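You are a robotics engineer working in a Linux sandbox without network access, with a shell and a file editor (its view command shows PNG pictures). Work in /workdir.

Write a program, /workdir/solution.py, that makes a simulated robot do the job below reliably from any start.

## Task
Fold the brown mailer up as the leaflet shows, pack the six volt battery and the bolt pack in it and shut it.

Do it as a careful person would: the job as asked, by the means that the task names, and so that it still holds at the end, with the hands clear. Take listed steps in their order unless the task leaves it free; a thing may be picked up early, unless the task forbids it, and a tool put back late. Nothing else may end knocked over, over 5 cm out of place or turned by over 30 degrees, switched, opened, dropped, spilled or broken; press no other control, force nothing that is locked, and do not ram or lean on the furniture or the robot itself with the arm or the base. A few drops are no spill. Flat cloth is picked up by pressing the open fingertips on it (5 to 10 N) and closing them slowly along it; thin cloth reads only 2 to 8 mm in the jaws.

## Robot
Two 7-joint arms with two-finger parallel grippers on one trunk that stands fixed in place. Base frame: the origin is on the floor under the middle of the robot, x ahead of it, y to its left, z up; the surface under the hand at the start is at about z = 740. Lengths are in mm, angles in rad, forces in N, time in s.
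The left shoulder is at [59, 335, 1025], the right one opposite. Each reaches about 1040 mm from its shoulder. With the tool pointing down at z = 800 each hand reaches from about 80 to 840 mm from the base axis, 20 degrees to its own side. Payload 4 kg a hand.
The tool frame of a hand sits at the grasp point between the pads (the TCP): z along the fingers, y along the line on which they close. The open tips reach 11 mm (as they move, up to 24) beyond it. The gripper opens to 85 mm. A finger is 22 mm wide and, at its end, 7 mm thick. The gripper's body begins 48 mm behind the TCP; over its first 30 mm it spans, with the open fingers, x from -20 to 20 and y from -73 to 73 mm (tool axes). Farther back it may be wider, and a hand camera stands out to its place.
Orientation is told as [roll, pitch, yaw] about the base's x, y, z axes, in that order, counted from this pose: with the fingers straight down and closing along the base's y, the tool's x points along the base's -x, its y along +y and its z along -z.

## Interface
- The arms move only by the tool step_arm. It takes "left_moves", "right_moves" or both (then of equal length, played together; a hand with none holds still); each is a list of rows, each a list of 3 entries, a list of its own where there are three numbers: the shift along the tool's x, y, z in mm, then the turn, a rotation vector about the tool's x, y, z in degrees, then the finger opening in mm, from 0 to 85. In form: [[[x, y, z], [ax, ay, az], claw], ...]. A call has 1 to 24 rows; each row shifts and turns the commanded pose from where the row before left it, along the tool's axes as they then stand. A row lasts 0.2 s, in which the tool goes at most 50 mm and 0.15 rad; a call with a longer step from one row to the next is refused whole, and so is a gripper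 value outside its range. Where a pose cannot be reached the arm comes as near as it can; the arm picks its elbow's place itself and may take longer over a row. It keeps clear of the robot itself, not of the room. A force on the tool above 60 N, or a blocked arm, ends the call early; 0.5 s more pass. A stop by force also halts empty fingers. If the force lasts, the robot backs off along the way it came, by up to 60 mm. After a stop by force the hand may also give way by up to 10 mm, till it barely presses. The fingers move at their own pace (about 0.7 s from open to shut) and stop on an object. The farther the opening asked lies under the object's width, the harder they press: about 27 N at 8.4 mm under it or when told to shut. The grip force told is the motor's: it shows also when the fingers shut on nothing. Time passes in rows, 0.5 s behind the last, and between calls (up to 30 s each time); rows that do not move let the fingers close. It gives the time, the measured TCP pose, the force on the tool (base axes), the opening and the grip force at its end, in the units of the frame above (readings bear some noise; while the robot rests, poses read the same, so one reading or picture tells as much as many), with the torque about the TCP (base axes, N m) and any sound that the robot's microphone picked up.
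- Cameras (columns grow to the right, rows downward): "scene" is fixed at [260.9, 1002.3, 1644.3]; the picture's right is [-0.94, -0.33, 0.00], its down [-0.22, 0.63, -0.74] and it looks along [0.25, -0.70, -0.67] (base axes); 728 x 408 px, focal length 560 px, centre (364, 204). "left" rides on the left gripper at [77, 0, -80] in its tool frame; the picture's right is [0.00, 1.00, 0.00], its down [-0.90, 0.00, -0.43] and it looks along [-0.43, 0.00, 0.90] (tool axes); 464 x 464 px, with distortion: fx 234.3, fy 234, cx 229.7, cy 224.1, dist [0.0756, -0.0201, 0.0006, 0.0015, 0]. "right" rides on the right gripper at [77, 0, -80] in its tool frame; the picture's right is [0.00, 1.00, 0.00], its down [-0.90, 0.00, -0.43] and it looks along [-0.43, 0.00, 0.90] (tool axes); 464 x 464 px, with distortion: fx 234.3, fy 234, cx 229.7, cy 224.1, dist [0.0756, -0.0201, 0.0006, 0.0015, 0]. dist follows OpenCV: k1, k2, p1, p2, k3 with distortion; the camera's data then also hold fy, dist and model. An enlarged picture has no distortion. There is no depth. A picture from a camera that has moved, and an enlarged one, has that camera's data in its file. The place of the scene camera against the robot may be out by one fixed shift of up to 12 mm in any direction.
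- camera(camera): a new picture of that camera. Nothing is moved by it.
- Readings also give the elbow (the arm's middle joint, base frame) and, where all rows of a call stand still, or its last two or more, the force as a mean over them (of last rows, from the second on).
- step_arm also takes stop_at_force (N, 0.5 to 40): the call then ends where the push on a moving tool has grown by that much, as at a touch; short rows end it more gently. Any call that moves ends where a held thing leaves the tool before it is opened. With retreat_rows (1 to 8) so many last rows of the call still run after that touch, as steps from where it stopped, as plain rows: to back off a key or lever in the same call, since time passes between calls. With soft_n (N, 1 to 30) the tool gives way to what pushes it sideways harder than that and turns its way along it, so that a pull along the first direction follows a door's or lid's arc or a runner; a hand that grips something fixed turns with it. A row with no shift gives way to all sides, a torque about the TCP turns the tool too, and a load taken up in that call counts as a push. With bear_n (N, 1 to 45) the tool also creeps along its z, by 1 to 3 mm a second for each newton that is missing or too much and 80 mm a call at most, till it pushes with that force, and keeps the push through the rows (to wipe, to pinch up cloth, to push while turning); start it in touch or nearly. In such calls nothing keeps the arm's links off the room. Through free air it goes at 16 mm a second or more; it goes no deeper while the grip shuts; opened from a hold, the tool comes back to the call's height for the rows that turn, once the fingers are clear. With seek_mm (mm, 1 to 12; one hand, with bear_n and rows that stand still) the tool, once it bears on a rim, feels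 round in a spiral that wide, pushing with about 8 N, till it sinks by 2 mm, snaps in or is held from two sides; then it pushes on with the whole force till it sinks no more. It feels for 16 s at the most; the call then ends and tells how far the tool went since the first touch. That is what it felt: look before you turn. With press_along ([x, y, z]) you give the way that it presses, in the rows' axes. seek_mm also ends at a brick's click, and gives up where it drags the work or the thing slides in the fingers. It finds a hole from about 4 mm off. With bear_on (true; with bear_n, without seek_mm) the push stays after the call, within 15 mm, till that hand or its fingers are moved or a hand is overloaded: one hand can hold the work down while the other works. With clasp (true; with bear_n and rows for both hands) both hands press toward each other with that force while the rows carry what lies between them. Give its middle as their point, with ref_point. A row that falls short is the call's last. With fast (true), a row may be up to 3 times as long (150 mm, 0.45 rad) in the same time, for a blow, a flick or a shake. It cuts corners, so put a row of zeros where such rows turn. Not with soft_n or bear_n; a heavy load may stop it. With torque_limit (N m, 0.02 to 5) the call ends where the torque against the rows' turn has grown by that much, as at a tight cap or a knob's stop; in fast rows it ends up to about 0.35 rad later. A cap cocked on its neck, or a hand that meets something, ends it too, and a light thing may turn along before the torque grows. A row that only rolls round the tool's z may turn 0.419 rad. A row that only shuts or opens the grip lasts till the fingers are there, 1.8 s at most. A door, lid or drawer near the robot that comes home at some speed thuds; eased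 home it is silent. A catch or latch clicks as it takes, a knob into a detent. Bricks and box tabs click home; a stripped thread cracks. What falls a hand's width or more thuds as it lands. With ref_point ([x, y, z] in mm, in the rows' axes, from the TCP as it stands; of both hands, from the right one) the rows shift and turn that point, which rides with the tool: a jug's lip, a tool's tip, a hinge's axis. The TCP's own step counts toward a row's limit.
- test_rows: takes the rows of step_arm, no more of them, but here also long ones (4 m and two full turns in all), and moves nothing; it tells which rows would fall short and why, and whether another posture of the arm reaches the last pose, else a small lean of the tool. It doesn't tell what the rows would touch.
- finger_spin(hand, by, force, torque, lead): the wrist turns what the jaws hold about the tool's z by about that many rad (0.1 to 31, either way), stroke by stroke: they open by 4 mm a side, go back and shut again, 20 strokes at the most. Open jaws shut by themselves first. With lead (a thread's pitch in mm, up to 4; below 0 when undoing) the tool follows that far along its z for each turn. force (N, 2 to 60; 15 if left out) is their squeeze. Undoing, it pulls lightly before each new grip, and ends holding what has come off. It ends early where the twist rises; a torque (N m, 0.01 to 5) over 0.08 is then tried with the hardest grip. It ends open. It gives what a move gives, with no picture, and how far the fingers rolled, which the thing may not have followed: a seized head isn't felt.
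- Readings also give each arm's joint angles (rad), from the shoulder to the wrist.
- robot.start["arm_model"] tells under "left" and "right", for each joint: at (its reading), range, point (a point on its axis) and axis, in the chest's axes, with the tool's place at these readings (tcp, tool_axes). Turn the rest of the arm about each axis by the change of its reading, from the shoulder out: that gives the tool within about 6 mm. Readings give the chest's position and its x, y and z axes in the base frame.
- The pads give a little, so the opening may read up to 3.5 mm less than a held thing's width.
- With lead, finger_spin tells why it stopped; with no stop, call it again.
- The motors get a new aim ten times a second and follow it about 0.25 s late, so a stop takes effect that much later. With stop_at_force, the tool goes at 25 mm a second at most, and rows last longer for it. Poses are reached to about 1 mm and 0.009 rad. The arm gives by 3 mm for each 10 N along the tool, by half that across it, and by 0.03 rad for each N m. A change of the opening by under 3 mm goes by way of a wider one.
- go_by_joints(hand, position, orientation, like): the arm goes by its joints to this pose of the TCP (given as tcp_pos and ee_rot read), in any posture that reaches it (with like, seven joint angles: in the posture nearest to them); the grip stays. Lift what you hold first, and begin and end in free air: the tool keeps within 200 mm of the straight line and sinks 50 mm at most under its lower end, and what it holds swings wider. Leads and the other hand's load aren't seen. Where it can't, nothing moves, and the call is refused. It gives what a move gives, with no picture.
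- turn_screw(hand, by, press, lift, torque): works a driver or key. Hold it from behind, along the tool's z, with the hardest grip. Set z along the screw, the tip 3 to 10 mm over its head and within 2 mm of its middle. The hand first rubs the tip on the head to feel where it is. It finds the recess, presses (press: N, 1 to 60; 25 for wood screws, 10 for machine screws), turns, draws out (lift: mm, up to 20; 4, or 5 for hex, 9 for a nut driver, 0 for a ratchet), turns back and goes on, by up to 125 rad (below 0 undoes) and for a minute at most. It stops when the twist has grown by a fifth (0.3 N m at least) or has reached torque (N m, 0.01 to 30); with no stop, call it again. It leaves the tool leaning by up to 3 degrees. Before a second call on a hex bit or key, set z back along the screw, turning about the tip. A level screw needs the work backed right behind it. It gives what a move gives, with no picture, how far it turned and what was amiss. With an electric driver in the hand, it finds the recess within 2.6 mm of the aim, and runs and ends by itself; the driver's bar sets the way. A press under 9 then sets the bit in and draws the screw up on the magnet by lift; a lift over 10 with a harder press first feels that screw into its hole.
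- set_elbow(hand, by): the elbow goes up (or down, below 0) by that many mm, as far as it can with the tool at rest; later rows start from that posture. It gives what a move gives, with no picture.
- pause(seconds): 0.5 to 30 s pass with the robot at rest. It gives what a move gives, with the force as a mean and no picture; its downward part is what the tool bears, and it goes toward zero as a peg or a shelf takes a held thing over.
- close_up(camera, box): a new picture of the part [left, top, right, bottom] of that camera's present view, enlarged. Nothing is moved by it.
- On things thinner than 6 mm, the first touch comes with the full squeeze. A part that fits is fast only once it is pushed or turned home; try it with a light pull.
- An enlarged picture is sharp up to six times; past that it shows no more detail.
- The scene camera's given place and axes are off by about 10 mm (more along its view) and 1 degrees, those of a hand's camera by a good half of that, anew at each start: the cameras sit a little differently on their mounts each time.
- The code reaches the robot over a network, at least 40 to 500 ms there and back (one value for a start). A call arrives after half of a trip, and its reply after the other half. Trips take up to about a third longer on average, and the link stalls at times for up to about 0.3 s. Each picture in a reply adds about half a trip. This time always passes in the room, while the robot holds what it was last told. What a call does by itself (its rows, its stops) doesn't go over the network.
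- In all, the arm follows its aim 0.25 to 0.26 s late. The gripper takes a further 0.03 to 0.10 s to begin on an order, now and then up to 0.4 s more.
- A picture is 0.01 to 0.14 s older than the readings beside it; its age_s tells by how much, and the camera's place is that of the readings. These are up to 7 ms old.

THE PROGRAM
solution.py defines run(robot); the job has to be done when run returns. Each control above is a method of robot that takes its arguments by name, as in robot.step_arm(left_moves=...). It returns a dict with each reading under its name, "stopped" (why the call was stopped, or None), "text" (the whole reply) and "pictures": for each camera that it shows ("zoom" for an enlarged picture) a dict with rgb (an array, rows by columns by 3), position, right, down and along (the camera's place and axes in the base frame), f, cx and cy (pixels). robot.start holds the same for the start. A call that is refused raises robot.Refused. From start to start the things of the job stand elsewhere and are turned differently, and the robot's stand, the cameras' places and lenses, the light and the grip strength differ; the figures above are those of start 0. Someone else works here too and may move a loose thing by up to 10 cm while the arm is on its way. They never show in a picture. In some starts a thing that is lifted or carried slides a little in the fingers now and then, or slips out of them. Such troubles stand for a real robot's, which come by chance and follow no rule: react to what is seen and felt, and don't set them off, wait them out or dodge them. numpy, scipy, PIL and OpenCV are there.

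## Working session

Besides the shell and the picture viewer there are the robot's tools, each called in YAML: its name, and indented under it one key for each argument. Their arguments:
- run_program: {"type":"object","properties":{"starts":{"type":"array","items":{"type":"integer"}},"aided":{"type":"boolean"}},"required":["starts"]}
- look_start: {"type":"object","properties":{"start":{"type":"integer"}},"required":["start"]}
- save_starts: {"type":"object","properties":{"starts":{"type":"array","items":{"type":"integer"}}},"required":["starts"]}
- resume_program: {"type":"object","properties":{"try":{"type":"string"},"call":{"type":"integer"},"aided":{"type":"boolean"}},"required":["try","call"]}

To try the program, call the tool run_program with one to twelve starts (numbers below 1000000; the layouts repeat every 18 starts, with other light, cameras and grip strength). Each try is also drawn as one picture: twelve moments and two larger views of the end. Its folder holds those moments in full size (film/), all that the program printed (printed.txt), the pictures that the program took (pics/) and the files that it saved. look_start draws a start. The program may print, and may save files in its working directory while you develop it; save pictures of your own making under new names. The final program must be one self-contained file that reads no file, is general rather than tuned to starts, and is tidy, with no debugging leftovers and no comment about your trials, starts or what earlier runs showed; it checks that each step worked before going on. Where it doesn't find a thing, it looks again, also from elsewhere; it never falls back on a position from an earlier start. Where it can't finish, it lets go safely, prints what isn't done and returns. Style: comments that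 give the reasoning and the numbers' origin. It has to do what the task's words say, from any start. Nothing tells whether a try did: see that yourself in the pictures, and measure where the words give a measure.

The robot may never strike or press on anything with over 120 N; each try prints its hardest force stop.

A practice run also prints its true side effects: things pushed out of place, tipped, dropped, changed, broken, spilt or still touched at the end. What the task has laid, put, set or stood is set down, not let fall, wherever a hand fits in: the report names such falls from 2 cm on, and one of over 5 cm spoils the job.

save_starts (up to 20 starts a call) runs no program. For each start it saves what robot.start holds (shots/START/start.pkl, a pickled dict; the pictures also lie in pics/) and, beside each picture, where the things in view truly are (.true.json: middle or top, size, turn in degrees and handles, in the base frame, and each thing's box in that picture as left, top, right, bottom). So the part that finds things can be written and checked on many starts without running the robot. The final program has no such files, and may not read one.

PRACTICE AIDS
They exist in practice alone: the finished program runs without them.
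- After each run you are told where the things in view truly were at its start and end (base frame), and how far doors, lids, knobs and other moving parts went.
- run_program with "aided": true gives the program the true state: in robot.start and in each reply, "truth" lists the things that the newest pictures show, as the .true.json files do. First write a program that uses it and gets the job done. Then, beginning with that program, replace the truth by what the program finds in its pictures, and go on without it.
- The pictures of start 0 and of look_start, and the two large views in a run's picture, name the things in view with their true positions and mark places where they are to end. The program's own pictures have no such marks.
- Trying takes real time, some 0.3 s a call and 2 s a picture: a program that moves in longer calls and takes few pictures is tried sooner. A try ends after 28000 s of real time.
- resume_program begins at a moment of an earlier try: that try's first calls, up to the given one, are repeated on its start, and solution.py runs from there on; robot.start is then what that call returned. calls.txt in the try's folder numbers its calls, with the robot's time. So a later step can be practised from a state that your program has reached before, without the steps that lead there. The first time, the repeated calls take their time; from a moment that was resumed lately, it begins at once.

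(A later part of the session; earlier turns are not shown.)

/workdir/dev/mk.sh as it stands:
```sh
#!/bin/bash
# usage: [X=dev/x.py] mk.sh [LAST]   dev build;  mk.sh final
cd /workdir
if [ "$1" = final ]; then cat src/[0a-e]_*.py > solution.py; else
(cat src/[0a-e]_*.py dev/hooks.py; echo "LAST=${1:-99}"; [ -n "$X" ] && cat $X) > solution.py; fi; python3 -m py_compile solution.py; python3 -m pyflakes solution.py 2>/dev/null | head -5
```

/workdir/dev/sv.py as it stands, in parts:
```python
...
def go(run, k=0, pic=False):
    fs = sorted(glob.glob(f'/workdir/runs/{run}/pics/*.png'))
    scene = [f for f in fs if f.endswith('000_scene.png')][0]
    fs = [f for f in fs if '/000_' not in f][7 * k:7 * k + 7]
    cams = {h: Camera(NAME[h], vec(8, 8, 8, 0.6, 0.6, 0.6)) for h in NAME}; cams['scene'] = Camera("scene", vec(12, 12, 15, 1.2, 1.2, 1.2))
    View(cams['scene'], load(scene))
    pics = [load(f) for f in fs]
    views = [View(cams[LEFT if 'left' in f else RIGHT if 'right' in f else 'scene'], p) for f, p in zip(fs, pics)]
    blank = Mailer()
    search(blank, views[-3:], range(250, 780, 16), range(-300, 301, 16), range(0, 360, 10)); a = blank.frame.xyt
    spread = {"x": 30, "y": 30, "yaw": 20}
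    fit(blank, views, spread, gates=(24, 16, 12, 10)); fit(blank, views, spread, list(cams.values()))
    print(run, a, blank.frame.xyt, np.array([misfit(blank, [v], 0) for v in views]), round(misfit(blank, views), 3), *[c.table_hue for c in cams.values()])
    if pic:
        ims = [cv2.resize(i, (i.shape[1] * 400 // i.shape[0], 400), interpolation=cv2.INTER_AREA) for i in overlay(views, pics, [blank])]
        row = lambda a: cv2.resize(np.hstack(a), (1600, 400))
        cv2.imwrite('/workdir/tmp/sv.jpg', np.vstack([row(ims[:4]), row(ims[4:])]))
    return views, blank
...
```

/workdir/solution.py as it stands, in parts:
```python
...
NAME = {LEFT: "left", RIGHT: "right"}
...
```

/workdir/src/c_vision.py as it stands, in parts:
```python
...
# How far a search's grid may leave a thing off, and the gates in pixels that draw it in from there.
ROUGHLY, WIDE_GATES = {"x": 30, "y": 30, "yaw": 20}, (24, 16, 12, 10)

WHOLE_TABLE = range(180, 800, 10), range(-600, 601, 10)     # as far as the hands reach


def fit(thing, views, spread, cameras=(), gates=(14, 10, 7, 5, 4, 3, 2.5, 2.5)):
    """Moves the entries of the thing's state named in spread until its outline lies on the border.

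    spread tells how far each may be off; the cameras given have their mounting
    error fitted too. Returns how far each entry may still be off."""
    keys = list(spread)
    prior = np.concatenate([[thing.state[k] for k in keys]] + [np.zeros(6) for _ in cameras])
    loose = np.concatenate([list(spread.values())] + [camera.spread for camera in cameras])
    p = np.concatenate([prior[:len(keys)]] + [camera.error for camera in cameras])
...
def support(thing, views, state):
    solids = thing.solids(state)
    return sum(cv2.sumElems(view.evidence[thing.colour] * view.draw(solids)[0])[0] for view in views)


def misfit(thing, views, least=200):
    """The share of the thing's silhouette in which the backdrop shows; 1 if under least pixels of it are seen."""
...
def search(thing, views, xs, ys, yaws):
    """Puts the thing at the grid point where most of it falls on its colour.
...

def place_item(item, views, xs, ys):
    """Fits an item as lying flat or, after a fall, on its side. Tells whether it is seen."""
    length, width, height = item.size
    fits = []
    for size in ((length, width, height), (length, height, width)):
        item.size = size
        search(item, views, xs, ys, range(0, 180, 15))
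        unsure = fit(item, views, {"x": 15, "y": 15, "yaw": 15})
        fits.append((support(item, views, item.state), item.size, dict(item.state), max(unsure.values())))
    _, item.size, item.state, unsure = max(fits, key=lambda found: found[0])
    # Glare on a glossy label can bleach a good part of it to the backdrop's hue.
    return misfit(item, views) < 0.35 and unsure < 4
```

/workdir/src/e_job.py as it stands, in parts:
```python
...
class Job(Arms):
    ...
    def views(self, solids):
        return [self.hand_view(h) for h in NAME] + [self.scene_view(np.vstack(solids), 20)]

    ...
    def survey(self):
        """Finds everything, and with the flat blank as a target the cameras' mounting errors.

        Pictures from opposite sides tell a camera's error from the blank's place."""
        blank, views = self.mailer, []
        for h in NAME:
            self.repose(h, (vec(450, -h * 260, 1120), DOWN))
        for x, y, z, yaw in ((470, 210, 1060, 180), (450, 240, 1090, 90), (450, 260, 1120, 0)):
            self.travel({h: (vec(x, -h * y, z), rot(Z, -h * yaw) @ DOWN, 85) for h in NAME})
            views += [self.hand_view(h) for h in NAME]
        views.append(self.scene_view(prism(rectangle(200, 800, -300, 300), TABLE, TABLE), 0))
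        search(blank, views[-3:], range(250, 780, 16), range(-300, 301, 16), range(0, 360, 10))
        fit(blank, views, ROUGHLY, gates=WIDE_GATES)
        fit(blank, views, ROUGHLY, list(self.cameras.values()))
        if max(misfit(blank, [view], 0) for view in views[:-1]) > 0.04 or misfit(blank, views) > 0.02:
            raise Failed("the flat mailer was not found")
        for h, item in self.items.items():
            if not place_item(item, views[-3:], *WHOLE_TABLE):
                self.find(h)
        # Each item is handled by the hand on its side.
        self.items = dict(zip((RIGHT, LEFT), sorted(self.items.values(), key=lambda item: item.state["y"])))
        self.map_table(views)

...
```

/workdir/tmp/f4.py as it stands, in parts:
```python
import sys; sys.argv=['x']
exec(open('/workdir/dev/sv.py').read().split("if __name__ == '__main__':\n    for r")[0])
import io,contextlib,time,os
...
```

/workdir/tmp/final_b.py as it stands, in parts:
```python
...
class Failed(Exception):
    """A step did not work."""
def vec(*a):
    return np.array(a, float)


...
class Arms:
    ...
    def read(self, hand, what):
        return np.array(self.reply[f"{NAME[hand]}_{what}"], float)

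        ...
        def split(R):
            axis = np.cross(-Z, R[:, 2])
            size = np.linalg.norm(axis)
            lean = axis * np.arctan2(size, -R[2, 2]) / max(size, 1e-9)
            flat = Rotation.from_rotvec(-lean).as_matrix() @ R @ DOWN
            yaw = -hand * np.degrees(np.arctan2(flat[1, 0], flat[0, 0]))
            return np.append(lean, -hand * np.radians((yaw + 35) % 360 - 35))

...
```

View /workdir/tmp/v.png

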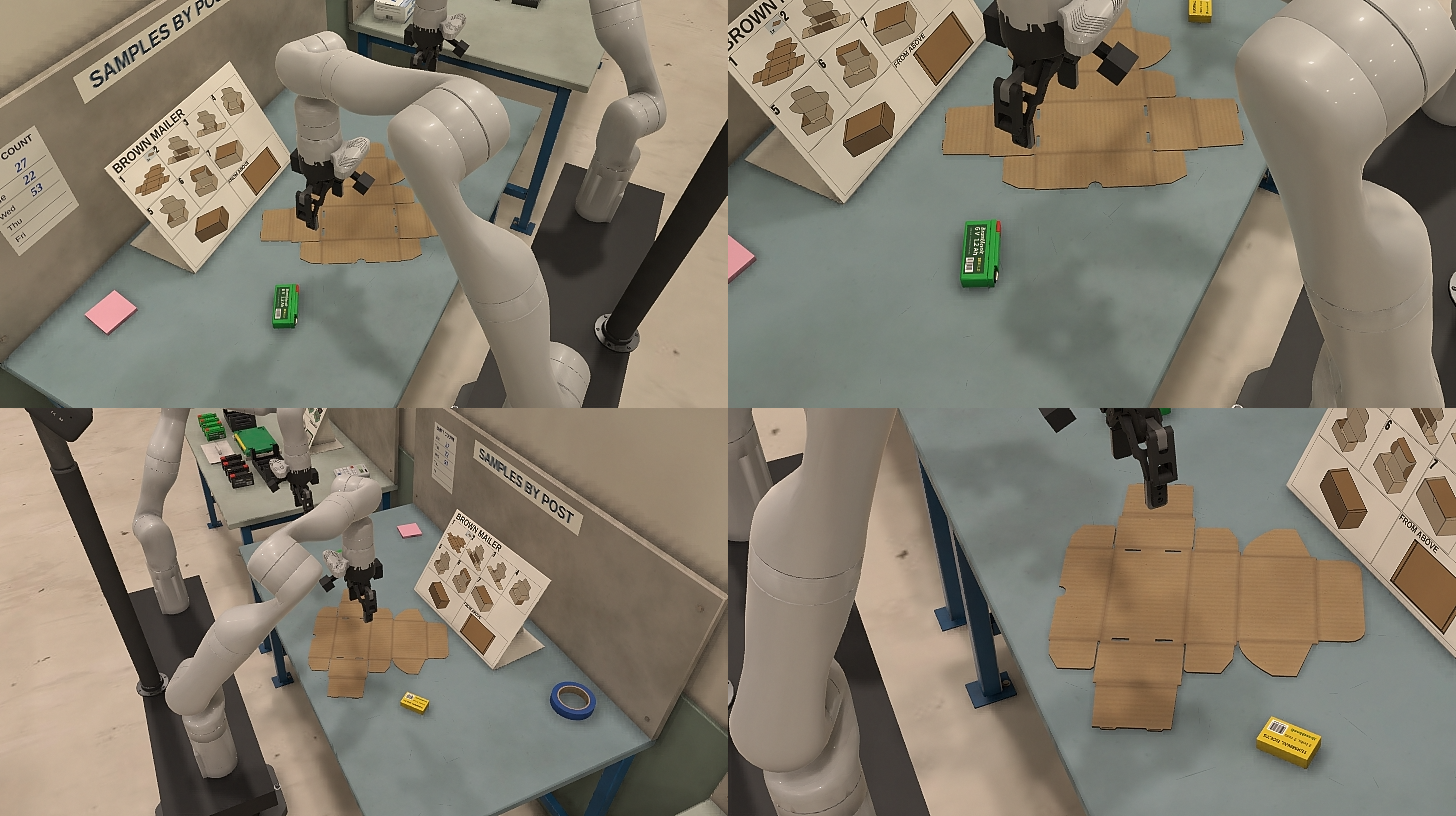

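```bash
cd /workdir && cp -r src src_v5 && python3 - <<'E'
p='src/c_vision.py'; s=open(p).read()
old='''def place_item(item, views, xs, ys):'''
new='''def line_up(view, thing):
    """Turns the view's camera on its mount to where most of a placed thing falls on its colour.

    The scene camera's 1 degree and 10 to 20 mm add up to several degrees, too far for a fit to draw in."""
    def score(turn):
        view.camera.error = vec(0, 0, 0, *turn, 0)
        return support(thing, [view], thing.state)

    score(max(product(np.linspace(-5, 5, 21), repeat=2), key=score))


def place_item(item, views, xs, ys):'''
assert s.count(old)==1; open(p,'w').write(s.replace(old,new))
p='src/e_job.py'; s=open(p).read()
old='''        search(blank, views[-3:], range(250, 780, 16), range(-300, 301, 16), range(0, 360, 10))
        fit(blank, views, ROUGHLY, gates=WIDE_GATES)
        fit(blank, views, ROUGHLY, list(self.cameras.values()))
        if max(misfit(blank, [view], 0) for view in views[:-1]) > 0.04 or misfit(blank, views) > 0.02:
            raise Failed("the flat mailer was not found")
'''
new='''        search(blank, views[-3:], range(250, 780, 16), range(-300, 301, 16), range(0, 360, 10))
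        fit(blank, views[:-1], ROUGHLY, gates=WIDE_GATES)
        line_up(views[-1], blank)
        for gates in (WIDE_GATES, NARROW_GATES):
            fit(blank, views, ROUGHLY, list(self.cameras.values()), gates)
        if max(misfit(blank, [view], 0) for view in views) > 0.04 or misfit(blank, views) > 0.02:
            raise Failed("the flat mailer was not found")
'''
assert s.count(old)==1; open(p,'w').write(s.replace(old,new))
p='src/c_vision.py'; s=open(p).read()
s=s.replace('''def fit(thing, views, spread, cameras=(), gates=(14, 10, 7, 5, 4, 3, 2.5, 2.5)):''','''def fit(thing, views, spread, cameras=(), gates=NARROW_GATES):''')
s=s.replace('''ROUGHLY, WIDE_GATES = {"x": 30, "y": 30, "yaw": 20}, (24, 16, 12, 10)
''','''ROUGHLY, WIDE_GATES = {"x": 30, "y": 30, "yaw": 20}, (24, 16, 12, 10)
NARROW_GATES = (14, 10, 7, 5, 4, 3, 2.5, 2.5)
''')
open(p,'w').write(s)
p='dev/sv.py'; s=open(p).read()
s=s.replace('''    fit(blank, views, spread, gates=(24, 16, 12, 10)); fit(blank, views, spread, list(cams.values()))
''','''    fit(blank, views[:-1], spread, gates=WIDE_GATES); line_up(views[-1], blank); t0 = cams['scene'].error[3:5].copy()
    for g in (WIDE_GATES, NARROW_GATES): fit(blank, views, spread, list(cams.values()), g)
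''').replace("*[c.table_hue for c in cams.values()])","t0, np.round(np.concatenate([c.error for c in cams.values()]),1))")
open(p,'w').write(s)
E
cat > tmp/f5.py <<'E'
import sys; sys.argv=['x']
exec(open('/workdir/dev/sv.py').read().split("if __name__ == '__main__':\n    for r")[0])
from multiprocessing import Pool
import os
np.set_printoptions(linewidth=400)
def f(r):
    try: go(r)
    except Exception as e: print(r,'ERR',e)
    sys.stdout.flush()
rs=sorted(r for r in os.listdir('/workdir/runs') if r[:3] in ('049','053','055','057'))
with Pool(4) as p: p.map(f,rs)
E
nproc; time python3 tmp/f5.py | sed 's/  */ /g' | sort
```

```text
2
049_start108 [586. 52. 30.] [580.55 46.59 31.78] [0. 0. 0. 0. 0. 0. 0.] 0.001 [0.5 0.5] [-0.6 -0.2 4.2 -0.2 -0.2 0.5 1.3 -2.1 2.4 -0.3 -0.6 -0.2 -6. 0.3 -8.3 0.5 0.9 -0.9]
049_start109 [458. -60. 200.] [ 454.53 -105.13 199.15] [0. 0. 0. 0. 0. 0. 0.] 0.0 [-1.5 0. ] [ 2.8 -0.5 11.4 0.1 -0. -0. 1.4 -4.9 -2.9 -0.3 0.2 0.1 9.9 18.9 2. -0.5 -0.6 0.1]
049_start112 [ 474. -140. 100.] [511.55 -87.17 103.92] [0. 0. 0. 0. 0. 0. 0.] 0.001 [1. 0.5] [ 2.8 -3.5 8.4 -0.5 0. -0.1 -1.9 -2.4 -14.8 0.6 -0.1 0.3 10.4 -9.1 0.4 1.2 -0.1 0. ]
049_start113 [346. 4. 280.] [346.81 8.39 281.79] [0. 0. 0. 0. 0. 0. 0.] 0.0 [0. 0.5] [-2.8 1.8 4.8 0.1 0.2 0.3 0.5 5.6 -1.1 -0.5 0.1 0.1 2.1 6.4 0.3 0.1 0.7 -0.3]
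049_start114 [410. 20. 270.] [406.66 17.86 269.01] [0. 0. 0. 0. 0. 0. 0.] 0.001 [0. 0.] [ 1.1 -4.1 10.2 -0. -0.3 -0.2 5.5 -1.3 -0.9 -0.8 0.1 -0. 3.7 9.3 -10. 0.6 -0.3 0.1]
049_start117 [474. -60. 280.] [462.85 -54.94 275.48] [0. 0. 0. 0. 0. 0. 0.] 0.001 [ 0. -0.5] [-0.4 -4.2 1.3 0.1 0.3 -0.1 -7.2 3.7 2.2 0.2 -0.1 -0.4 2. -1.6 9.4 -0.4 -0.6 -0.8]
049_start118 [426. 36. 280.] [430.64 25.18 281.69] [0. 0. 0. 0. 0. 0. 0.] 0.0 [0. 0.5] [ 2. -0.5 -1.9 -0.4 -0.1 0.1 6.1 -4. -0.8 -0.1 0.4 -0.2 1.1 5.5 15.3 0.1 0.4 0.2]
049_start119 [458. -44. 230.] [444.18 -45.16 233.41] [0. 0. 0. 0. 0. 0. 0.] 0.0 [-1. 0.5] [ 2.8 -0.4 4.1 -0.2 0.4 0. 0.6 -4. -1. 0.3 0.1 -0.3 -2.5 9.5 -12.4 -0.4 0.8 -0.1]
049_start120 [426. 68. 290.] [427.81 69.1 290.23] [0. 0. 0. 0. 0. 0. 0.] 0.001 [0. 0.] [-7.8 -1.5 -8.4 -0.3 0.6 0.2 0. -8.2 -0.7 -0.7 0.1 0.5 -3.1 6.5 10.6 0.3 0. 1.1]
049_start125 [538. -44. 240.] [527.38 -59.7 242.72] [0. 0. 0. 0. 0. 0. 0.] 0.0 [-0.5 0. ] [ 2.4 0.5 -1.3 0.2 0. -0.4 0. 4.3 1.2 0.2 -0.6 -0.1 -3.4 10.6 22.2 -0. 0.3 -0.2]
053_start120 [426. 68. 290.] [427.8 69.1 290.22] [0. 0. 0. 0. 0. 0. 0.] 0.0 [0. 0.] [-7.6 -1.3 -8.3 -0.3 0.6 0.2 -0.2 -8. -0.7 -0.7 0.1 0.5 -3.1 6.6 10.6 0.3 0. 1.1]
053_start127 [458. -92. 200.] [ 455.29 -105.17 199.15] [0. 0. 0. 0. 0. 0. 0.] 0.0 [-0.5 0. ] [ 1.4 -5.4 -17. -0.2 -0.1 0.5 2.3 -2. -7.9 -0.5 0.4 -0.6 -5.5 1.4 -25.9 -0.1 0.6 0.3]
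053_start128 [554. -28. 210.] [553.32 -25.43 209.65] [0. 0. 0. 0. 0. 0. 0.] 0.001 [-0.5 0. ] [-0.2 -1.4 -5.4 -0.2 0.3 0.2 -1.9 -2.1 -2.3 0.5 -0.6 0.3 4.7 13.3 -6.7 0.4 -0.3 0.7]
053_start133 [474. 132. 50.] [475.39 137.51 48.99] [0. 0. 0. 0. 0. 0. 0.] 0.001 [0. 0.5] [ 1.9 8.5 -3.7 -0.2 0.7 -0.3 -3.2 -1.9 -3.5 -0.2 0.2 -0. 9.2 8.4 -4.3 0.2 -0.2 -0. ]
055_start129 [442. 36. 260.] [446.34 51.96 255.93] [0. 0. 0. 0. 0. 0. 0.] 0.001 [-1. 0.] [ 5.7 0.9 -6.9 -0. -0.1 0.3 0.9 -6. 5.7 -0.6 -0.1 -0.3 -3. 13.2 14.8 -0.3 -0. -0.2]
055_start130 [506. -92. 100.] [512.33 -86.41 103.93] [0. 0. 0. 0. 0. 0. 0.] 0.001 [0.5 0.5] [-2.5 -7.3 -7.1 -0.7 -0.2 -0.3 0.1 3.3 4.5 -0.1 -0.2 -0.5 -3.7 1. 7.3 0.5 0.8 0.4]
055_start131 [362. 4. 280.] [347.7 8.9 281.89] [0. 0. 0. 0. 0. 0. 0.] 0.0 [-1. -1.] [ -1.5 0.5 -1.3 0.5 -0.3 -0.5 -4.3 2.5 -15.9 -0.1 0.5 0.2 6.1 5.3 4.7 -0.6 -1.2 0.4]
055_start132 [410. 20. 270.] [405.3 18.71 268.84] [0. 0. 0. 0. 0. 0. 0.] 0.001 [-0.5 1. ] [-1.8 2.1 -1.4 -0.1 -0.3 -0. -3.6 0.1 2.5 0.2 -0. -0.3 5.3 4.6 -6. -0.1 0.7 0.4]
055_start134 [554. -92. 90.] [535.3 -88.71 94.16] [0. 0. 0. 0. 0. 0. 0.] 0.001 [-1.5 -0.5] [-3.4 -6.5 1.3 -0. -0.4 0.6 0.6 -0.3 -9.9 0.3 -0.7 -0. -9.9 -0.4 -1.1 -1.3 -0. -0.3]
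055_start136 [426. 20. 280.] [431.2 24.82 281.84] [0. 0. 0. 0. 0. 0. 0.] 0.0 [ 0.5 -0.5] [ 2. 4.4 0. 0.1 -0.1 -0.2 2.3 8.2 11.1 -0.2 -0.4 0.4 -3.7 -1. -5.3 0.2 0. 0.4]
055_start138 [426. 68. 290.] [427.1 69.23 290.13] [0. 0. 0. 0. 0. 0. 0.] 0.0 [ 0. -1.5] [ 3.2 -0.3 3. 0.5 0.3 0.6 1. -2. 11.3 -0.2 -0.1 0.6 -8.2 7.4 11.8 0.6 -0.7 0.1]
055_start139 [506. -44. 330.] [509.88 -38.16 333.3 ] [0. 0. 0. 0. 0. 0. 0.] 0.0 [-0.5 -1. ] [-0.7 -3.1 0.5 -0.1 0.3 -0.7 -0.4 3.1 0.8 -0.2 0.3 -0.4 -1. 4.2 -7.1 -0.2 -0.8 0.8]
055_start140 [426. 52. 190.] [422.02 74.35 186.84] [0. 0. 0. 0. 0. 0. 0.] 0.001 [-1. 0.] [ -1.8 -2.1 -4. 0.3 0.1 -0.1 -5. -3.7 -7.5 -0. 0.2 -0.3 -10.4 7. 22. -0.7 0.4 -0.2]
055_start141 [458. 100. 200.] [484.31 97.76 196.15] [0. 0. 0. 0. 0. 0. 0.] 0.0 [ 1. -1.5] [ 2.6 -0.4 -5.8 -0.2 -0.2 0. -1.2 2. 14.5 0.2 -0.1 0.3 -13.5 -4.8 -5.8 1.1 -0.8 -0.1]
055_start142 [634. 4. 60.] [630.99 -3.65 59.12] [0. 0. 0. 0. 0. 0. 0.] 0.0 [ 0. -0.5] [-0.8 3.5 -7.8 0.7 -0.1 -0.5 0.8 -4.1 10.8 -0.3 0.6 0.2 0.3 3.5 3.7 0.3 -0.1 -0. ]
055_start143 [522. -60. 240.] [527.59 -58.67 242.66] [0. 0. 0. 0. 0. 0. 0.] 0.0 [ 0. -1.5] [ 3.7 -2.2 2.1 -0.2 -0.1 0.2 -1.7 -3.5 8.6 -0.1 0.2 0.3 0.3 7. 3.7 0.3 -1.3 -0.6]
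057_start1008 [586. 52. 30.] [579.95 47.29 31.81] [0. 0. 0. 0. 0. 0. 0.] 0.001 [-1. -0.5] [ 1.5 -3.2 4.4 -0.2 0.1 0.3 -6.4 -0.4 -1.3 0.4 -0.7 0.5 -14.6 12.8 17.6 -0.6 -0.1 -0.3]
057_start1009 [ 458. -124. 200.] [ 452.37 -105.06 199.23] [0. 0. 0. 0. 0. 0. 0.] 0.0 [-1.5 0.5] [ 7.5 -1.2 20.5 -0.6 -0.1 0.8 1. -3. 4.7 -0.1 -0.5 -0.1 -8.9 1. -13.4 -1.1 1. 1. ]
057_start1010 [554. -44. 210.] [552.93 -25.01 209.65] [0. 0. 0. 0. 0. 0. 0.] 0.001 [-1.5 -0.5] [ 4.1 3.2 8. -0.3 0.8 0.1 -3.8 2.2 5.3 0.4 0.4 -0.4 0.5 17.1 -30.1 -0.7 -0.3 0.1]
057_start1011 [442. 52. 260.] [445.83 52.25 255.93] [0. 0. 0. 0. 0. 0. 0.] 0.001 [-0.5 0.5] [-5.7 -0.3 -3.6 0.3 -0.1 -0.2 -5.7 0.8 -4.2 0.7 0.2 0.9 3.4 5.5 1.7 -0.2 0.1 0.1]
057_start1015 [474. 148. 50.] [475.19 136.4 49.01] [0. 0. 0. 0. 0. 0. 0.] 0.001 [1. 0.] [ 4.8 -3.6 -2.9 0.5 -0.2 -0.1 -4.3 -9.3 0.9 0.1 -0.5 0.4 7.5 2.6 10. 1.3 -0.2 -0.2]
057_start1016 [522. -92. 90.] [535.21 -87.41 94.22] [0. 0. 0. 0. 0. 0. 0.] 0.001 [0. 0.5] [ 0.9 -3.7 -3.6 -0.1 -0.6 -0.2 -3.7 1.8 -6.2 -0. 0.2 0.1 2.9 3.3 2.6 0.3 0.5 -0.9]
057_start1017 [474. -60. 280.] [462.7 -55.21 275.5 ] [0. 0. 0. 0. 0. 0. 0.] 0.001 [0.5 1.5] [-4.3 -1.5 0.2 -0.3 0.4 -0.8 -2.6 -7. -5.6 0.1 -0.2 0. 8.2 -1.6 -2.5 0.5 0.8 0.6]
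057_start1019 [442. -44. 230.] [443.46 -45.57 233.26] [0. 0. 0. 0. 0. 0. 0.] 0.0 [ 0. -0.5] [-5.4 0.6 0.3 -0.2 0. -0.4 3.7 -3. -9.1 -0.4 -0.2 0.4 -4.1 4.6 7.2 0.4 -0.5 0.5]
057_start1020 [442. 68. 290.] [427.08 69.46 290.07] [0. 0. 0. 0. 0. 0. 0.] 0.001 [-0.5 -1. ] [ 0.3 -3.6 -6.9 -0.1 0.6 -0.1 1.3 -7.4 -13.4 -0.2 -0.6 0.3 -4.4 7.7 -4. -0.3 -0.9 -0.3]
057_start1021 [506. -44. 330.] [509.48 -37.95 333.24] [0. 0. 0. 0. 0. 0. 0.] 0.0 [0.5 0. ] [ 4.1 -1.5 4.3 0.2 -0.3 0.4 5.1 -3.1 -7.7 0.1 -0.5 -0. -2.3 -0.9 -2.7 0.7 -0.1 -0.4]
057_start1024 [634. -12. 60.] [631.19 -4.73 59.11] [0. 0. 0. 0. 0. 0. 0.] 0.0 [ 0. -0.5] [ 3.1 -0.3 -1.8 0.1 -0.4 0.4 2.8 -3.2 0.1 0.1 0.1 -0.3 -5. 10.9 -1.2 0.2 -0.3 0.3]
057_start1025 [538. -60. 240.] [526.56 -59.02 242.51] [0. 0. 0. 0. 0. 0. 0.] 0.0 [-0.5 -1.5] [ 0.3 -3.9 1.9 -0.7 -0.3 0.3 -5.4 -0.4 -8.1 0.1 -0.4 0.4 -6.5 8.9 -10.1 0. -1.4 0.7]
real	1m4.116s
user	1m54.939s
sys	0m9.429s
```

```bash
cd /workdir && python3 - <<'E'
p='src/e_job.py'; s=open(p).read()
old='''        blank, views = self.mailer, []
        for h in NAME:
'''
new='''        blank, views = self.mailer, []
        for camera in self.cameras.values():
            camera.error = np.zeros(6)
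        for h in NAME:
'''
assert s.count(old)==1; open(p,'w').write(s.replace(old,new))
E
dev/mk.sh final; wc -l solution.py; md5sum solution.py; python3 -c "import solution"; cp solution.py tmp/final_c.py
```

```text
1400 solution.py
e6618397557753751e78a6f745f7e1fc  solution.py
```

run_program:
  starts: [1025,1010]

```text
start 1025: the program ran to its end; ended at 745 s after 438 calls; force stops 0; side effects: none; picture: runs/058_start1025/film.png
truly, at the start (base frame, mm): brown mailer middle [527.0, -59.0, 741.0], turned -117.0 degrees; six volt battery middle [675.0, 338.0, 752.0], turned -2.0 degrees; brown mailer inside top [531.0, -61.0, 743.0], turned -117.0 degrees; bolt pack middle [579.0, -372.0, 749.0], turned 127.0 degrees; brown mailer right inner wall middle [434.0, -238.0, 741.0], turned to 0.0 degrees (shut 90.0, open 0.0); brown mailer right wall top middle [451.0, -206.0, 741.0], turned to 0.0 degrees (shut 90.0, open 0.0); brown mailer right outer wall middle [468.0, -173.0, 741.0], turned to -0.0 degrees (shut 90.0, open 0.0); brown mailer right back ear middle [552.0, -200.0, 741.0], turned to 0.0 degrees (shut 90.0, open 0.0); brown mailer right lid wing middle [633.0, -235.0, 741.0], turned to 0.0 degrees (shut 90.0, open 0.0); brown mailer right front ear middle [398.0, -121.0, 741.0], turned to -0.0 degrees (shut 90.0, open 0.0); brown mailer left front ear middle [503.0, 82.0, 741.0], turned to -0.0 degrees (shut 90.0, open 0.0); brown mailer left inner wall middle [620.0, 120.0, 741.0], turned to 0.0 degrees (shut 90.0, open 0.0); brown mailer back wall middle [605.0, -100.0, 741.0], turned to -0.0 degrees (shut 90.0, open 0.0); brown mailer left wall top middle [603.0, 87.0, 741.0], turned to 0.0 degrees (shut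 90.0, open 0.0); brown mailer left outer wall middle [586.0, 54.0, 741.0], turned to -0.0 degrees (shut 90.0, open 0.0); brown mailer lid middle [682.0, -140.0, 741.0], turned to -0.0 degrees (shut 90.0, open 0.0)
truly, at the end (base frame, mm): brown mailer middle [482.0, -7.0, 741.0], turned -91.0 degrees; brown mailer left wall top middle [485.0, 84.0, 810.0], turned to 90.1 degrees (shut 90.0, open 0.0); brown mailer right wall top middle [480.0, -97.0, 809.0], turned to 92.3 degrees (shut 90.0, open 0.0); brown mailer left outer wall middle [485.0, 87.0, 776.0], turned to 89.6 degrees (shut 90.0, open 0.0); brown mailer right outer wall middle [480.0, -100.0, 776.0], turned to 89.6 degrees (shut 90.0, open 0.0); brown mailer left inner wall middle [484.0, 80.0, 776.0], turned to 89.3 degrees (shut 90.0, open 0.0); brown mailer right inner wall middle [480.0, -93.0, 776.0], turned to 87.1 degrees (shut 90.0, open 0.0); brown mailer right lid wing middle [482.0, -87.0, 782.0], turned to 94.0 degrees (shut 90.0, open 0.0); brown mailer lid middle [483.0, -7.0, 807.0], turned to 91.3 degrees (shut 90.0, open 0.0); brown mailer tuck flap middle [431.0, -5.0, 774.0], turned to 88.3 degrees (shut 90.0, open 0.0); brown mailer front wall middle [428.0, -5.0, 775.0], turned to 89.2 degrees (shut 90.0, open 0.0); brown mailer back wall middle [536.0, -8.0, 776.0], turned to 91.1 degrees (shut 90.0, open 0.0); leaflet middle [914.0, -135.0, 873.0], turned -85.0 degrees
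truly, parts that move: brown mailer right inner wall turns from 90 (shut) to 0 (open) degrees: 0 at the start, 0 to 109.6 on the way, 87.1 at the end; brown mailer right wall top turns from 90 (shut) to 0 (open) degrees: 0 at the start, 0 to 97.9 on the way, 92.3 at the end; brown mailer right outer wall turns from 90 (shut) to 0 (open) degrees: -0 at the start, -0 to 90.4 on the way, 89.6 at the end; brown mailer right back ear turns from 90 (shut) to 0 (open) degrees: 0 at the start, -43.3 to 158.8 on the way, 90.1 at the end; brown mailer right lid wing turns from 90 (shut) to 0 (open) degrees: 0 at the start, 0 to 162.7 on the way, 94 at the end; brown mailer right front ear turns from 90 (shut) to 0 (open) degrees: -0 at the start, -24.6 to 158.5 on the way, 90 at the end; brown mailer left front ear turns from 90 (shut) to 0 (open) degrees: -0 at the start, -24.6 to 159.1 on the way, 89.5 at the end; brown mailer left inner wall turns from 90 (shut) to 0 (open) degrees: 0 at the start, 0 to 103.7 on the way, 89.3 at the end
The mailer is folded, packed and shut.

start 1010: the program ran to its end; ended at 714 s after 442 calls; force stops 0; side effects: none; picture: runs/058_start1010/film.png
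truly, at the start (base frame, mm): brown mailer middle [553.0, -25.0, 741.0], turned -150.0 degrees; six volt battery middle [577.0, 260.0, 752.0], turned 119.0 degrees; brown mailer inside top [554.0, -29.0, 743.0], turned -150.0 degrees; bolt pack middle [510.0, -361.0, 749.0], turned -67.0 degrees; brown mailer right lid wing middle [546.0, -230.0, 741.0], turned to 0.0 degrees (shut 90.0, open 0.0); brown mailer left front ear middle [608.0, 106.0, 741.0], turned to -0.0 degrees (shut 90.0, open 0.0); brown mailer front wall middle [509.0, 51.0, 741.0], turned to 0.0 degrees (shut 90.0, open 0.0); brown mailer tuck flap middle [680.0, -249.0, 741.0], turned to -0.0 degrees (shut 90.0, open 0.0); brown mailer right back ear middle [497.0, -157.0, 741.0], turned to 0.0 degrees (shut 90.0, open 0.0); brown mailer lid middle [639.0, -177.0, 741.0], turned to -0.0 degrees (shut 90.0, open 0.0); brown mailer left outer wall middle [663.0, 38.0, 741.0], turned to -0.0 degrees (shut 90.0, open 0.0); brown mailer back wall middle [596.0, -102.0, 741.0], turned to -0.0 degrees (shut 90.0, open 0.0); brown mailer right front ear middle [411.0, -7.0, 741.0], turned to -0.0 degrees (shut 90.0, open 0.0); brown mailer left wall top middle [696.0, 56.0, 741.0], turned to 0.0 degrees (shut 90.0, open 0.0); brown mailer right wall top middle [409.0, -107.0, 741.0], turned to 0.0 degrees (shut 90.0, open 0.0); brown mailer right inner wall middle [377.0, -126.0, 741.0], turned to 0.0 degrees (shut 90.0, open 0.0)
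truly, at the end (base frame, mm): brown mailer middle [492.0, -3.0, 741.0], turned -88.0 degrees; brown mailer right wall top middle [496.0, -93.0, 809.0], turned to 91.3 degrees (shut 90.0, open 0.0); brown mailer left wall top middle [489.0, 87.0, 810.0], turned to 88.7 degrees (shut 90.0, open 0.0); brown mailer right outer wall middle [496.0, -97.0, 776.0], turned to 89.6 degrees (shut 90.0, open 0.0); brown mailer left outer wall middle [489.0, 90.0, 776.0], turned to 89.6 degrees (shut 90.0, open 0.0); brown mailer right inner wall middle [496.0, -90.0, 776.0], turned to 88.0 degrees (shut 90.0, open 0.0); brown mailer left inner wall middle [489.0, 83.0, 776.0], turned to 90.7 degrees (shut 90.0, open 0.0); brown mailer left front ear middle [458.0, 85.0, 775.0], turned to 89.5 degrees (shut 90.0, open 0.0); brown mailer left lid wing middle [491.0, 77.0, 782.0], turned to 94.2 degrees (shut 90.0, open 0.0); brown mailer lid middle [493.0, -3.0, 807.0], turned to 91.3 degrees (shut 90.0, open 0.0); brown mailer tuck flap middle [441.0, -5.0, 774.0], turned to 88.3 degrees (shut 90.0, open 0.0); brown mailer front wall middle [438.0, -6.0, 775.0], turned to 88.7 degrees (shut 90.0, open 0.0); brown mailer back wall middle [546.0, -1.0, 776.0], turned to 91.1 degrees (shut 90.0, open 0.0); leaflet middle [907.0, 71.0, 873.0], turned -89.0 degrees
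truly, parts that move: brown mailer right lid wing turns from 90 (shut) to 0 (open) degrees: 0 at the start, 0 to 162.1 on the way, 94.2 at the end; brown mailer left front ear turns from 90 (shut) to 0 (open) degrees: -0 at the start, -25.6 to 158.4 on the way, 89.5 at the end; brown mailer front wall turns from 90 (shut) to 0 (open) degrees: 0 at the start, 0 to 145.8 on the way, 88.7 at the end; brown mailer tuck flap turns from 90 (shut) to 0 (open) degrees: -0 at the start, -1 to 113.7 on the way, 88.3 at the end; brown mailer right back ear turns from 90 (shut) to 0 (open) degrees: 0 at the start, -40.5 to 155.7 on the way, 89.5 at the end; brown mailer lid turns from 90 (shut) to 0 (open) degrees: -0 at the start, -3.9 to 91.4 on the way, 91.3 at the end; brown mailer left outer wall turns from 90 (shut) to 0 (open) degrees: -0 at the start, -3 to 90.4 on the way, 89.6 at the end; brown mailer back wall turns from 90 (shut) to 0 (open) degrees: -0 at the start, -0.4 to 151.1 on the way, 91.1 at the end
The mailer is folded, packed and shut.
```

```bash
cd /workdir && cat src/0_head.py src/a_geo.py src/b_arms.py
```

```text
"""Folds the brown mailer, packs the battery and the bolt pack in it and shuts it.

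The order is the leaflet's: front and back wall up, the four ears in, each side rolled over
the ears until its tabs click into the base, then the contents, the wings and the lid with
its tuck flap. One hand holds the mailer while the other folds. A model of the blank, with
an angle for every crease, is fitted to the pictures before and after each move that matters.
"""
from itertools import product

import cv2
import numpy as np
from scipy.spatial import cKDTree
from scipy.spatial.transform import Rotation

# ----------------------------------------------------------------------------
# Geometry. Lengths are in mm, angles in degrees. A pose is (point, axes, opening).
# ----------------------------------------------------------------------------

TABLE = 740.0
X, Y, Z = np.eye(3)
DOWN = np.diag([-1.0, 1.0, -1.0])       # tool axes at roll = pitch = yaw = 0
LEFT, RIGHT = -1, 1                     # a hand is named by the sign of its side
NAME = {LEFT: "left", RIGHT: "right"}


class Failed(Exception):
    """A step did not work."""


def vec(*a):
    return np.array(a, float)


def unit(v):
    return np.asarray(v, float) / np.linalg.norm(v)


def rot(axis, deg):
    return Rotation.from_rotvec(unit(axis) * np.radians(deg)).as_matrix()


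def sin(deg):
    return np.sin(np.radians(deg))


def cos(deg):
    return np.cos(np.radians(deg))


def wrap(deg, period=360):
    return (deg + period / 2) % period - period / 2


def axes(along, camera):
    """Tool axes with the fingers pointing along one way and the camera toward another."""
    z = unit(along)
    x = unit(camera - z * (camera @ z))
    return np.column_stack([x, np.cross(z, x), z])


def reach(opening):
    """How far the tips stand beyond the TCP: 24 shut, 11 open, on the arc of a 57.5 link."""
    return np.sqrt(57.5 ** 2 - (opening / 2 - 5.5) ** 2) - 33.2


def tip_at(point, R, opening=0):
    """The pose that puts the middle between the fingertips at a point."""
    return np.asarray(point, float) - R[:, 2] * reach(opening), R, opening


def corner_on(point, normal, R):
    """The pose whose shut tip (22 by 15) touches a plane at a point, pushing along normal."""
    lead = 11 * abs(R[:, 0] @ normal) + 7.5 * abs(R[:, 1] @ normal)
    return tip_at(point - normal * lead, R)


def shifted(pose, by, opening=None):
    return pose[0] + by, pose[1], pose[2] if opening is None else opening


def backed(pose, by, opening=None):
    """The pose drawn back along its own fingers."""
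    return shifted(pose, -by * pose[1][:, 2], opening)


def turned(pose, centre, axis, deg):
    Q = rot(axis, deg)
    return centre + Q @ (pose[0] - centre), Q @ pose[1], pose[2]


class Frame:
    """Where a thing lies on the table: x, y and its turn."""

    def __init__(self, x, y, yaw):
        self.xyt = vec(x, y, yaw)
        self.origin, self.yaw, self.R = vec(x, y, TABLE), yaw, rot(Z, yaw)

    def point(self, p):
        return self.origin + np.asarray(p, float) @ self.R.T

    def local(self, p):
        return (p - self.origin) @ self.R

    def pose(self, pose, side=1):
        """A pose of this frame in the base frame; side -1 mirrors it in x first."""
        mirror = vec(side, 1, 1)
        R = mirror[:, None] * pose[1] * vec(1, side, 1)
        return self.point(mirror * pose[0]), self.R @ R, pose[2]


# ----------------------------------------------------------------------------
# The arms
# ----------------------------------------------------------------------------

class Arms:
    """Plays paths of base-frame poses as rows of step_arm and keeps the readings."""

    def __init__(self, robot):
        self.robot, self.reply, self.clicks = robot, robot.start, 0
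        self.carrying = None                # the hand that has an item, if any
        self.aim = {h: self.measured(h) for h in NAME}

    def read(self, hand, what):
        return np.array(self.reply[f"{NAME[hand]}_{what}"], float)

    def measured(self, hand):
        R = Rotation.from_euler("xyz", self.read(hand, "ee_rot")).as_matrix() @ DOWN
        return self.read(hand, "tcp_pos"), R, float(np.clip(self.gap(hand), 0, 85))

    def gap(self, hand):
        return float(self.read(hand, "finger_gap"))

    def unloaded(self, hand):
        steady = f"{NAME[hand]}_mean force" in self.reply
        return np.linalg.norm(self.read(hand, "mean force" if steady else "ft_force")) < 2.5

    def tip(self, hand):
        p, R, gap = self.measured(hand)
        return p + R[:, 2] * reach(gap)

    def settle(self, hand):
        """Counts the next rows from where the hand really is."""
        self.aim[hand] = self.measured(hand)[:2] + (self.aim[hand][2],)

    def hear(self, reply):
        self.reply = reply
        for line in reply["text"].splitlines():
            if line.startswith("heard"):
                self.clicks += line.count("click")
        return reply

    def pause(self, seconds):
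        self.hear(self.robot.pause(seconds=seconds))

    @staticmethod
    def between(a, b, n):
        turn = Rotation.from_matrix(a[1].T @ b[1]).as_rotvec()
        return [(a[0] + (b[0] - a[0]) * t, a[1] @ Rotation.from_rotvec(turn * t).as_matrix(), b[2])
                for t in np.arange(1, n + 1) / n]

    @staticmethod
    def row_count(a, b, step):
        # A row may go 50 mm and 8.6 degrees.
        turn = np.degrees(Rotation.from_matrix(a[1].T @ b[1]).magnitude())
        return int(max(1, np.ceil(np.linalg.norm(b[0] - a[0]) / step), np.ceil(turn / 8)))

    def move(self, ways, step=45, still=0, again=True, **options):
        """Takes each hand through its list of poses, leg by leg together.

        Returns whether a touch ended it, where stop_at_force asks for that."""
        paths = {h: [self.aim[h]] for h in ways}
        for leg in range(max(map(len, ways.values()))):
            goals = {h: way[min(leg, len(way) - 1)] for h, way in ways.items()}
            n = max(self.row_count(paths[h][-1], goals[h], step) for h in ways)
            for h in ways:
                paths[h] += self.between(paths[h][-1], goals[h], n)
        paths = {h: path[1:] + path[-1:] * still for h, path in paths.items()}
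        length = max(map(len, paths.values()))
        for first in range(0, length, 24):
            rows = {f"{NAME[h]}_moves": [self.row(h, pose) for pose in path[first:first + 24]]
                    for h, path in paths.items()}
            why = self.hear(self.robot.step_arm(**rows, **options))["stopped"]
            # The arm gives by 3 mm for 10 N, so more than 16 is not for a load.
            short = "bear_n" not in options and any(self.row_count(self.aim[h], self.measured(h), 16) > 1 for h in ways)
            if not why and not short:
                continue
            for h in ways:
                self.settle(h)
            if why and "held thing left" in why and not self.carrying:
                # Card sliding off a fingertip also ends a call this way, so the path goes on.
                row = first + int(why.split()[3]) - 1
                return self.move({h: path[row:] for h, path in paths.items()}, step, 0, again, **options)
            if why and "stop_at_force" in options:
                return True
            if not why and again and all(self.unloaded(h) for h in ways):
                # After bearing, the robot counts its rows from deeper than the hand was.
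                row = min(first + 24, length) - 1
                return self.move({h: path[row:] for h, path in paths.items()}, step, 0, False, **options)
            raise Failed(why or "a pose was out of reach")
        for h in ways:
            if self.unloaded(h) and not options:
                self.settle(h)
        return False

    def row(self, hand, pose):
        p, R, _ = self.aim[hand]
        self.aim[hand] = pose
        turn = Rotation.from_matrix(R.T @ pose[1]).as_rotvec(degrees=True)
        return [((pose[0] - p) @ R).tolist(), turn.tolist(), float(pose[2])]

    def go(self, hand, *way, **options):
        return self.move({hand: list(way)}, **options)

    def grip(self, hand, opening):
        self.go(hand, shifted(self.aim[hand], 0, opening))
        return self.gap(hand)

    def bear(self, hand, newtons, rows=4, stay=True):
        """Presses straight down; with stay, the push is kept while the other hand works."""
        down = (-Z @ self.aim[hand][1]).tolist()
        self.go(hand, self.aim[hand], still=rows, bear_n=newtons, bear_on=stay, press_along=down)
        self.settle(hand)

    def swing(self, hand, pose):
        """A way to a pose that turns the wrist round the side where it has room.

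        Pointing down, the left hand turns from -35 to 325 degrees and the right one
        the opposite way, so the lean and the turn are blended separately."""
        def split(R):
            axis = np.cross(-Z, R[:, 2])
            size = np.linalg.norm(axis)
            lean = axis * np.arctan2(size, -R[2, 2]) / max(size, 1e-9)
            flat = Rotation.from_rotvec(-lean).as_matrix() @ R @ DOWN
            yaw = -hand * np.degrees(np.arctan2(flat[1, 0], flat[0, 0]))
            return np.append(lean, -hand * np.radians((yaw + 35) % 360 - 35))

        p = self.aim[hand][0]
        a, b = split(self.aim[hand][1]), split(pose[1])
        n = int(np.linalg.norm(b - a) / np.radians(23)) + 1
        way = []
        for t in np.arange(1, n + 1) / n:
            c = a + (b - a) * t
            R = Rotation.from_rotvec(c[:3]).as_matrix() @ rot(Z, np.degrees(c[3])) @ DOWN
            way.append((p + (pose[0] - p) * t, R, pose[2]))
        return way

    def travel(self, poses):
        """Goes through free air to a pose for each hand named."""
        return self.move({h: self.swing(h, pose) for h, pose in poses.items()})

    def repose(self, hand, pose):
        """Goes to a pose with the elbow out and the wrist wound as swing expects it."""
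        turn = Rotation.from_matrix(pose[1] @ DOWN).as_euler("xyz")
        self.hear(self.robot.go_by_joints(hand=NAME[hand], position=pose[0].tolist(), orientation=turn.tolist(),
                                          like=[-0.4, 0.45, -0.9, 1.45, 0.4, 1.45, 2.6]))
        self.settle(hand)
```

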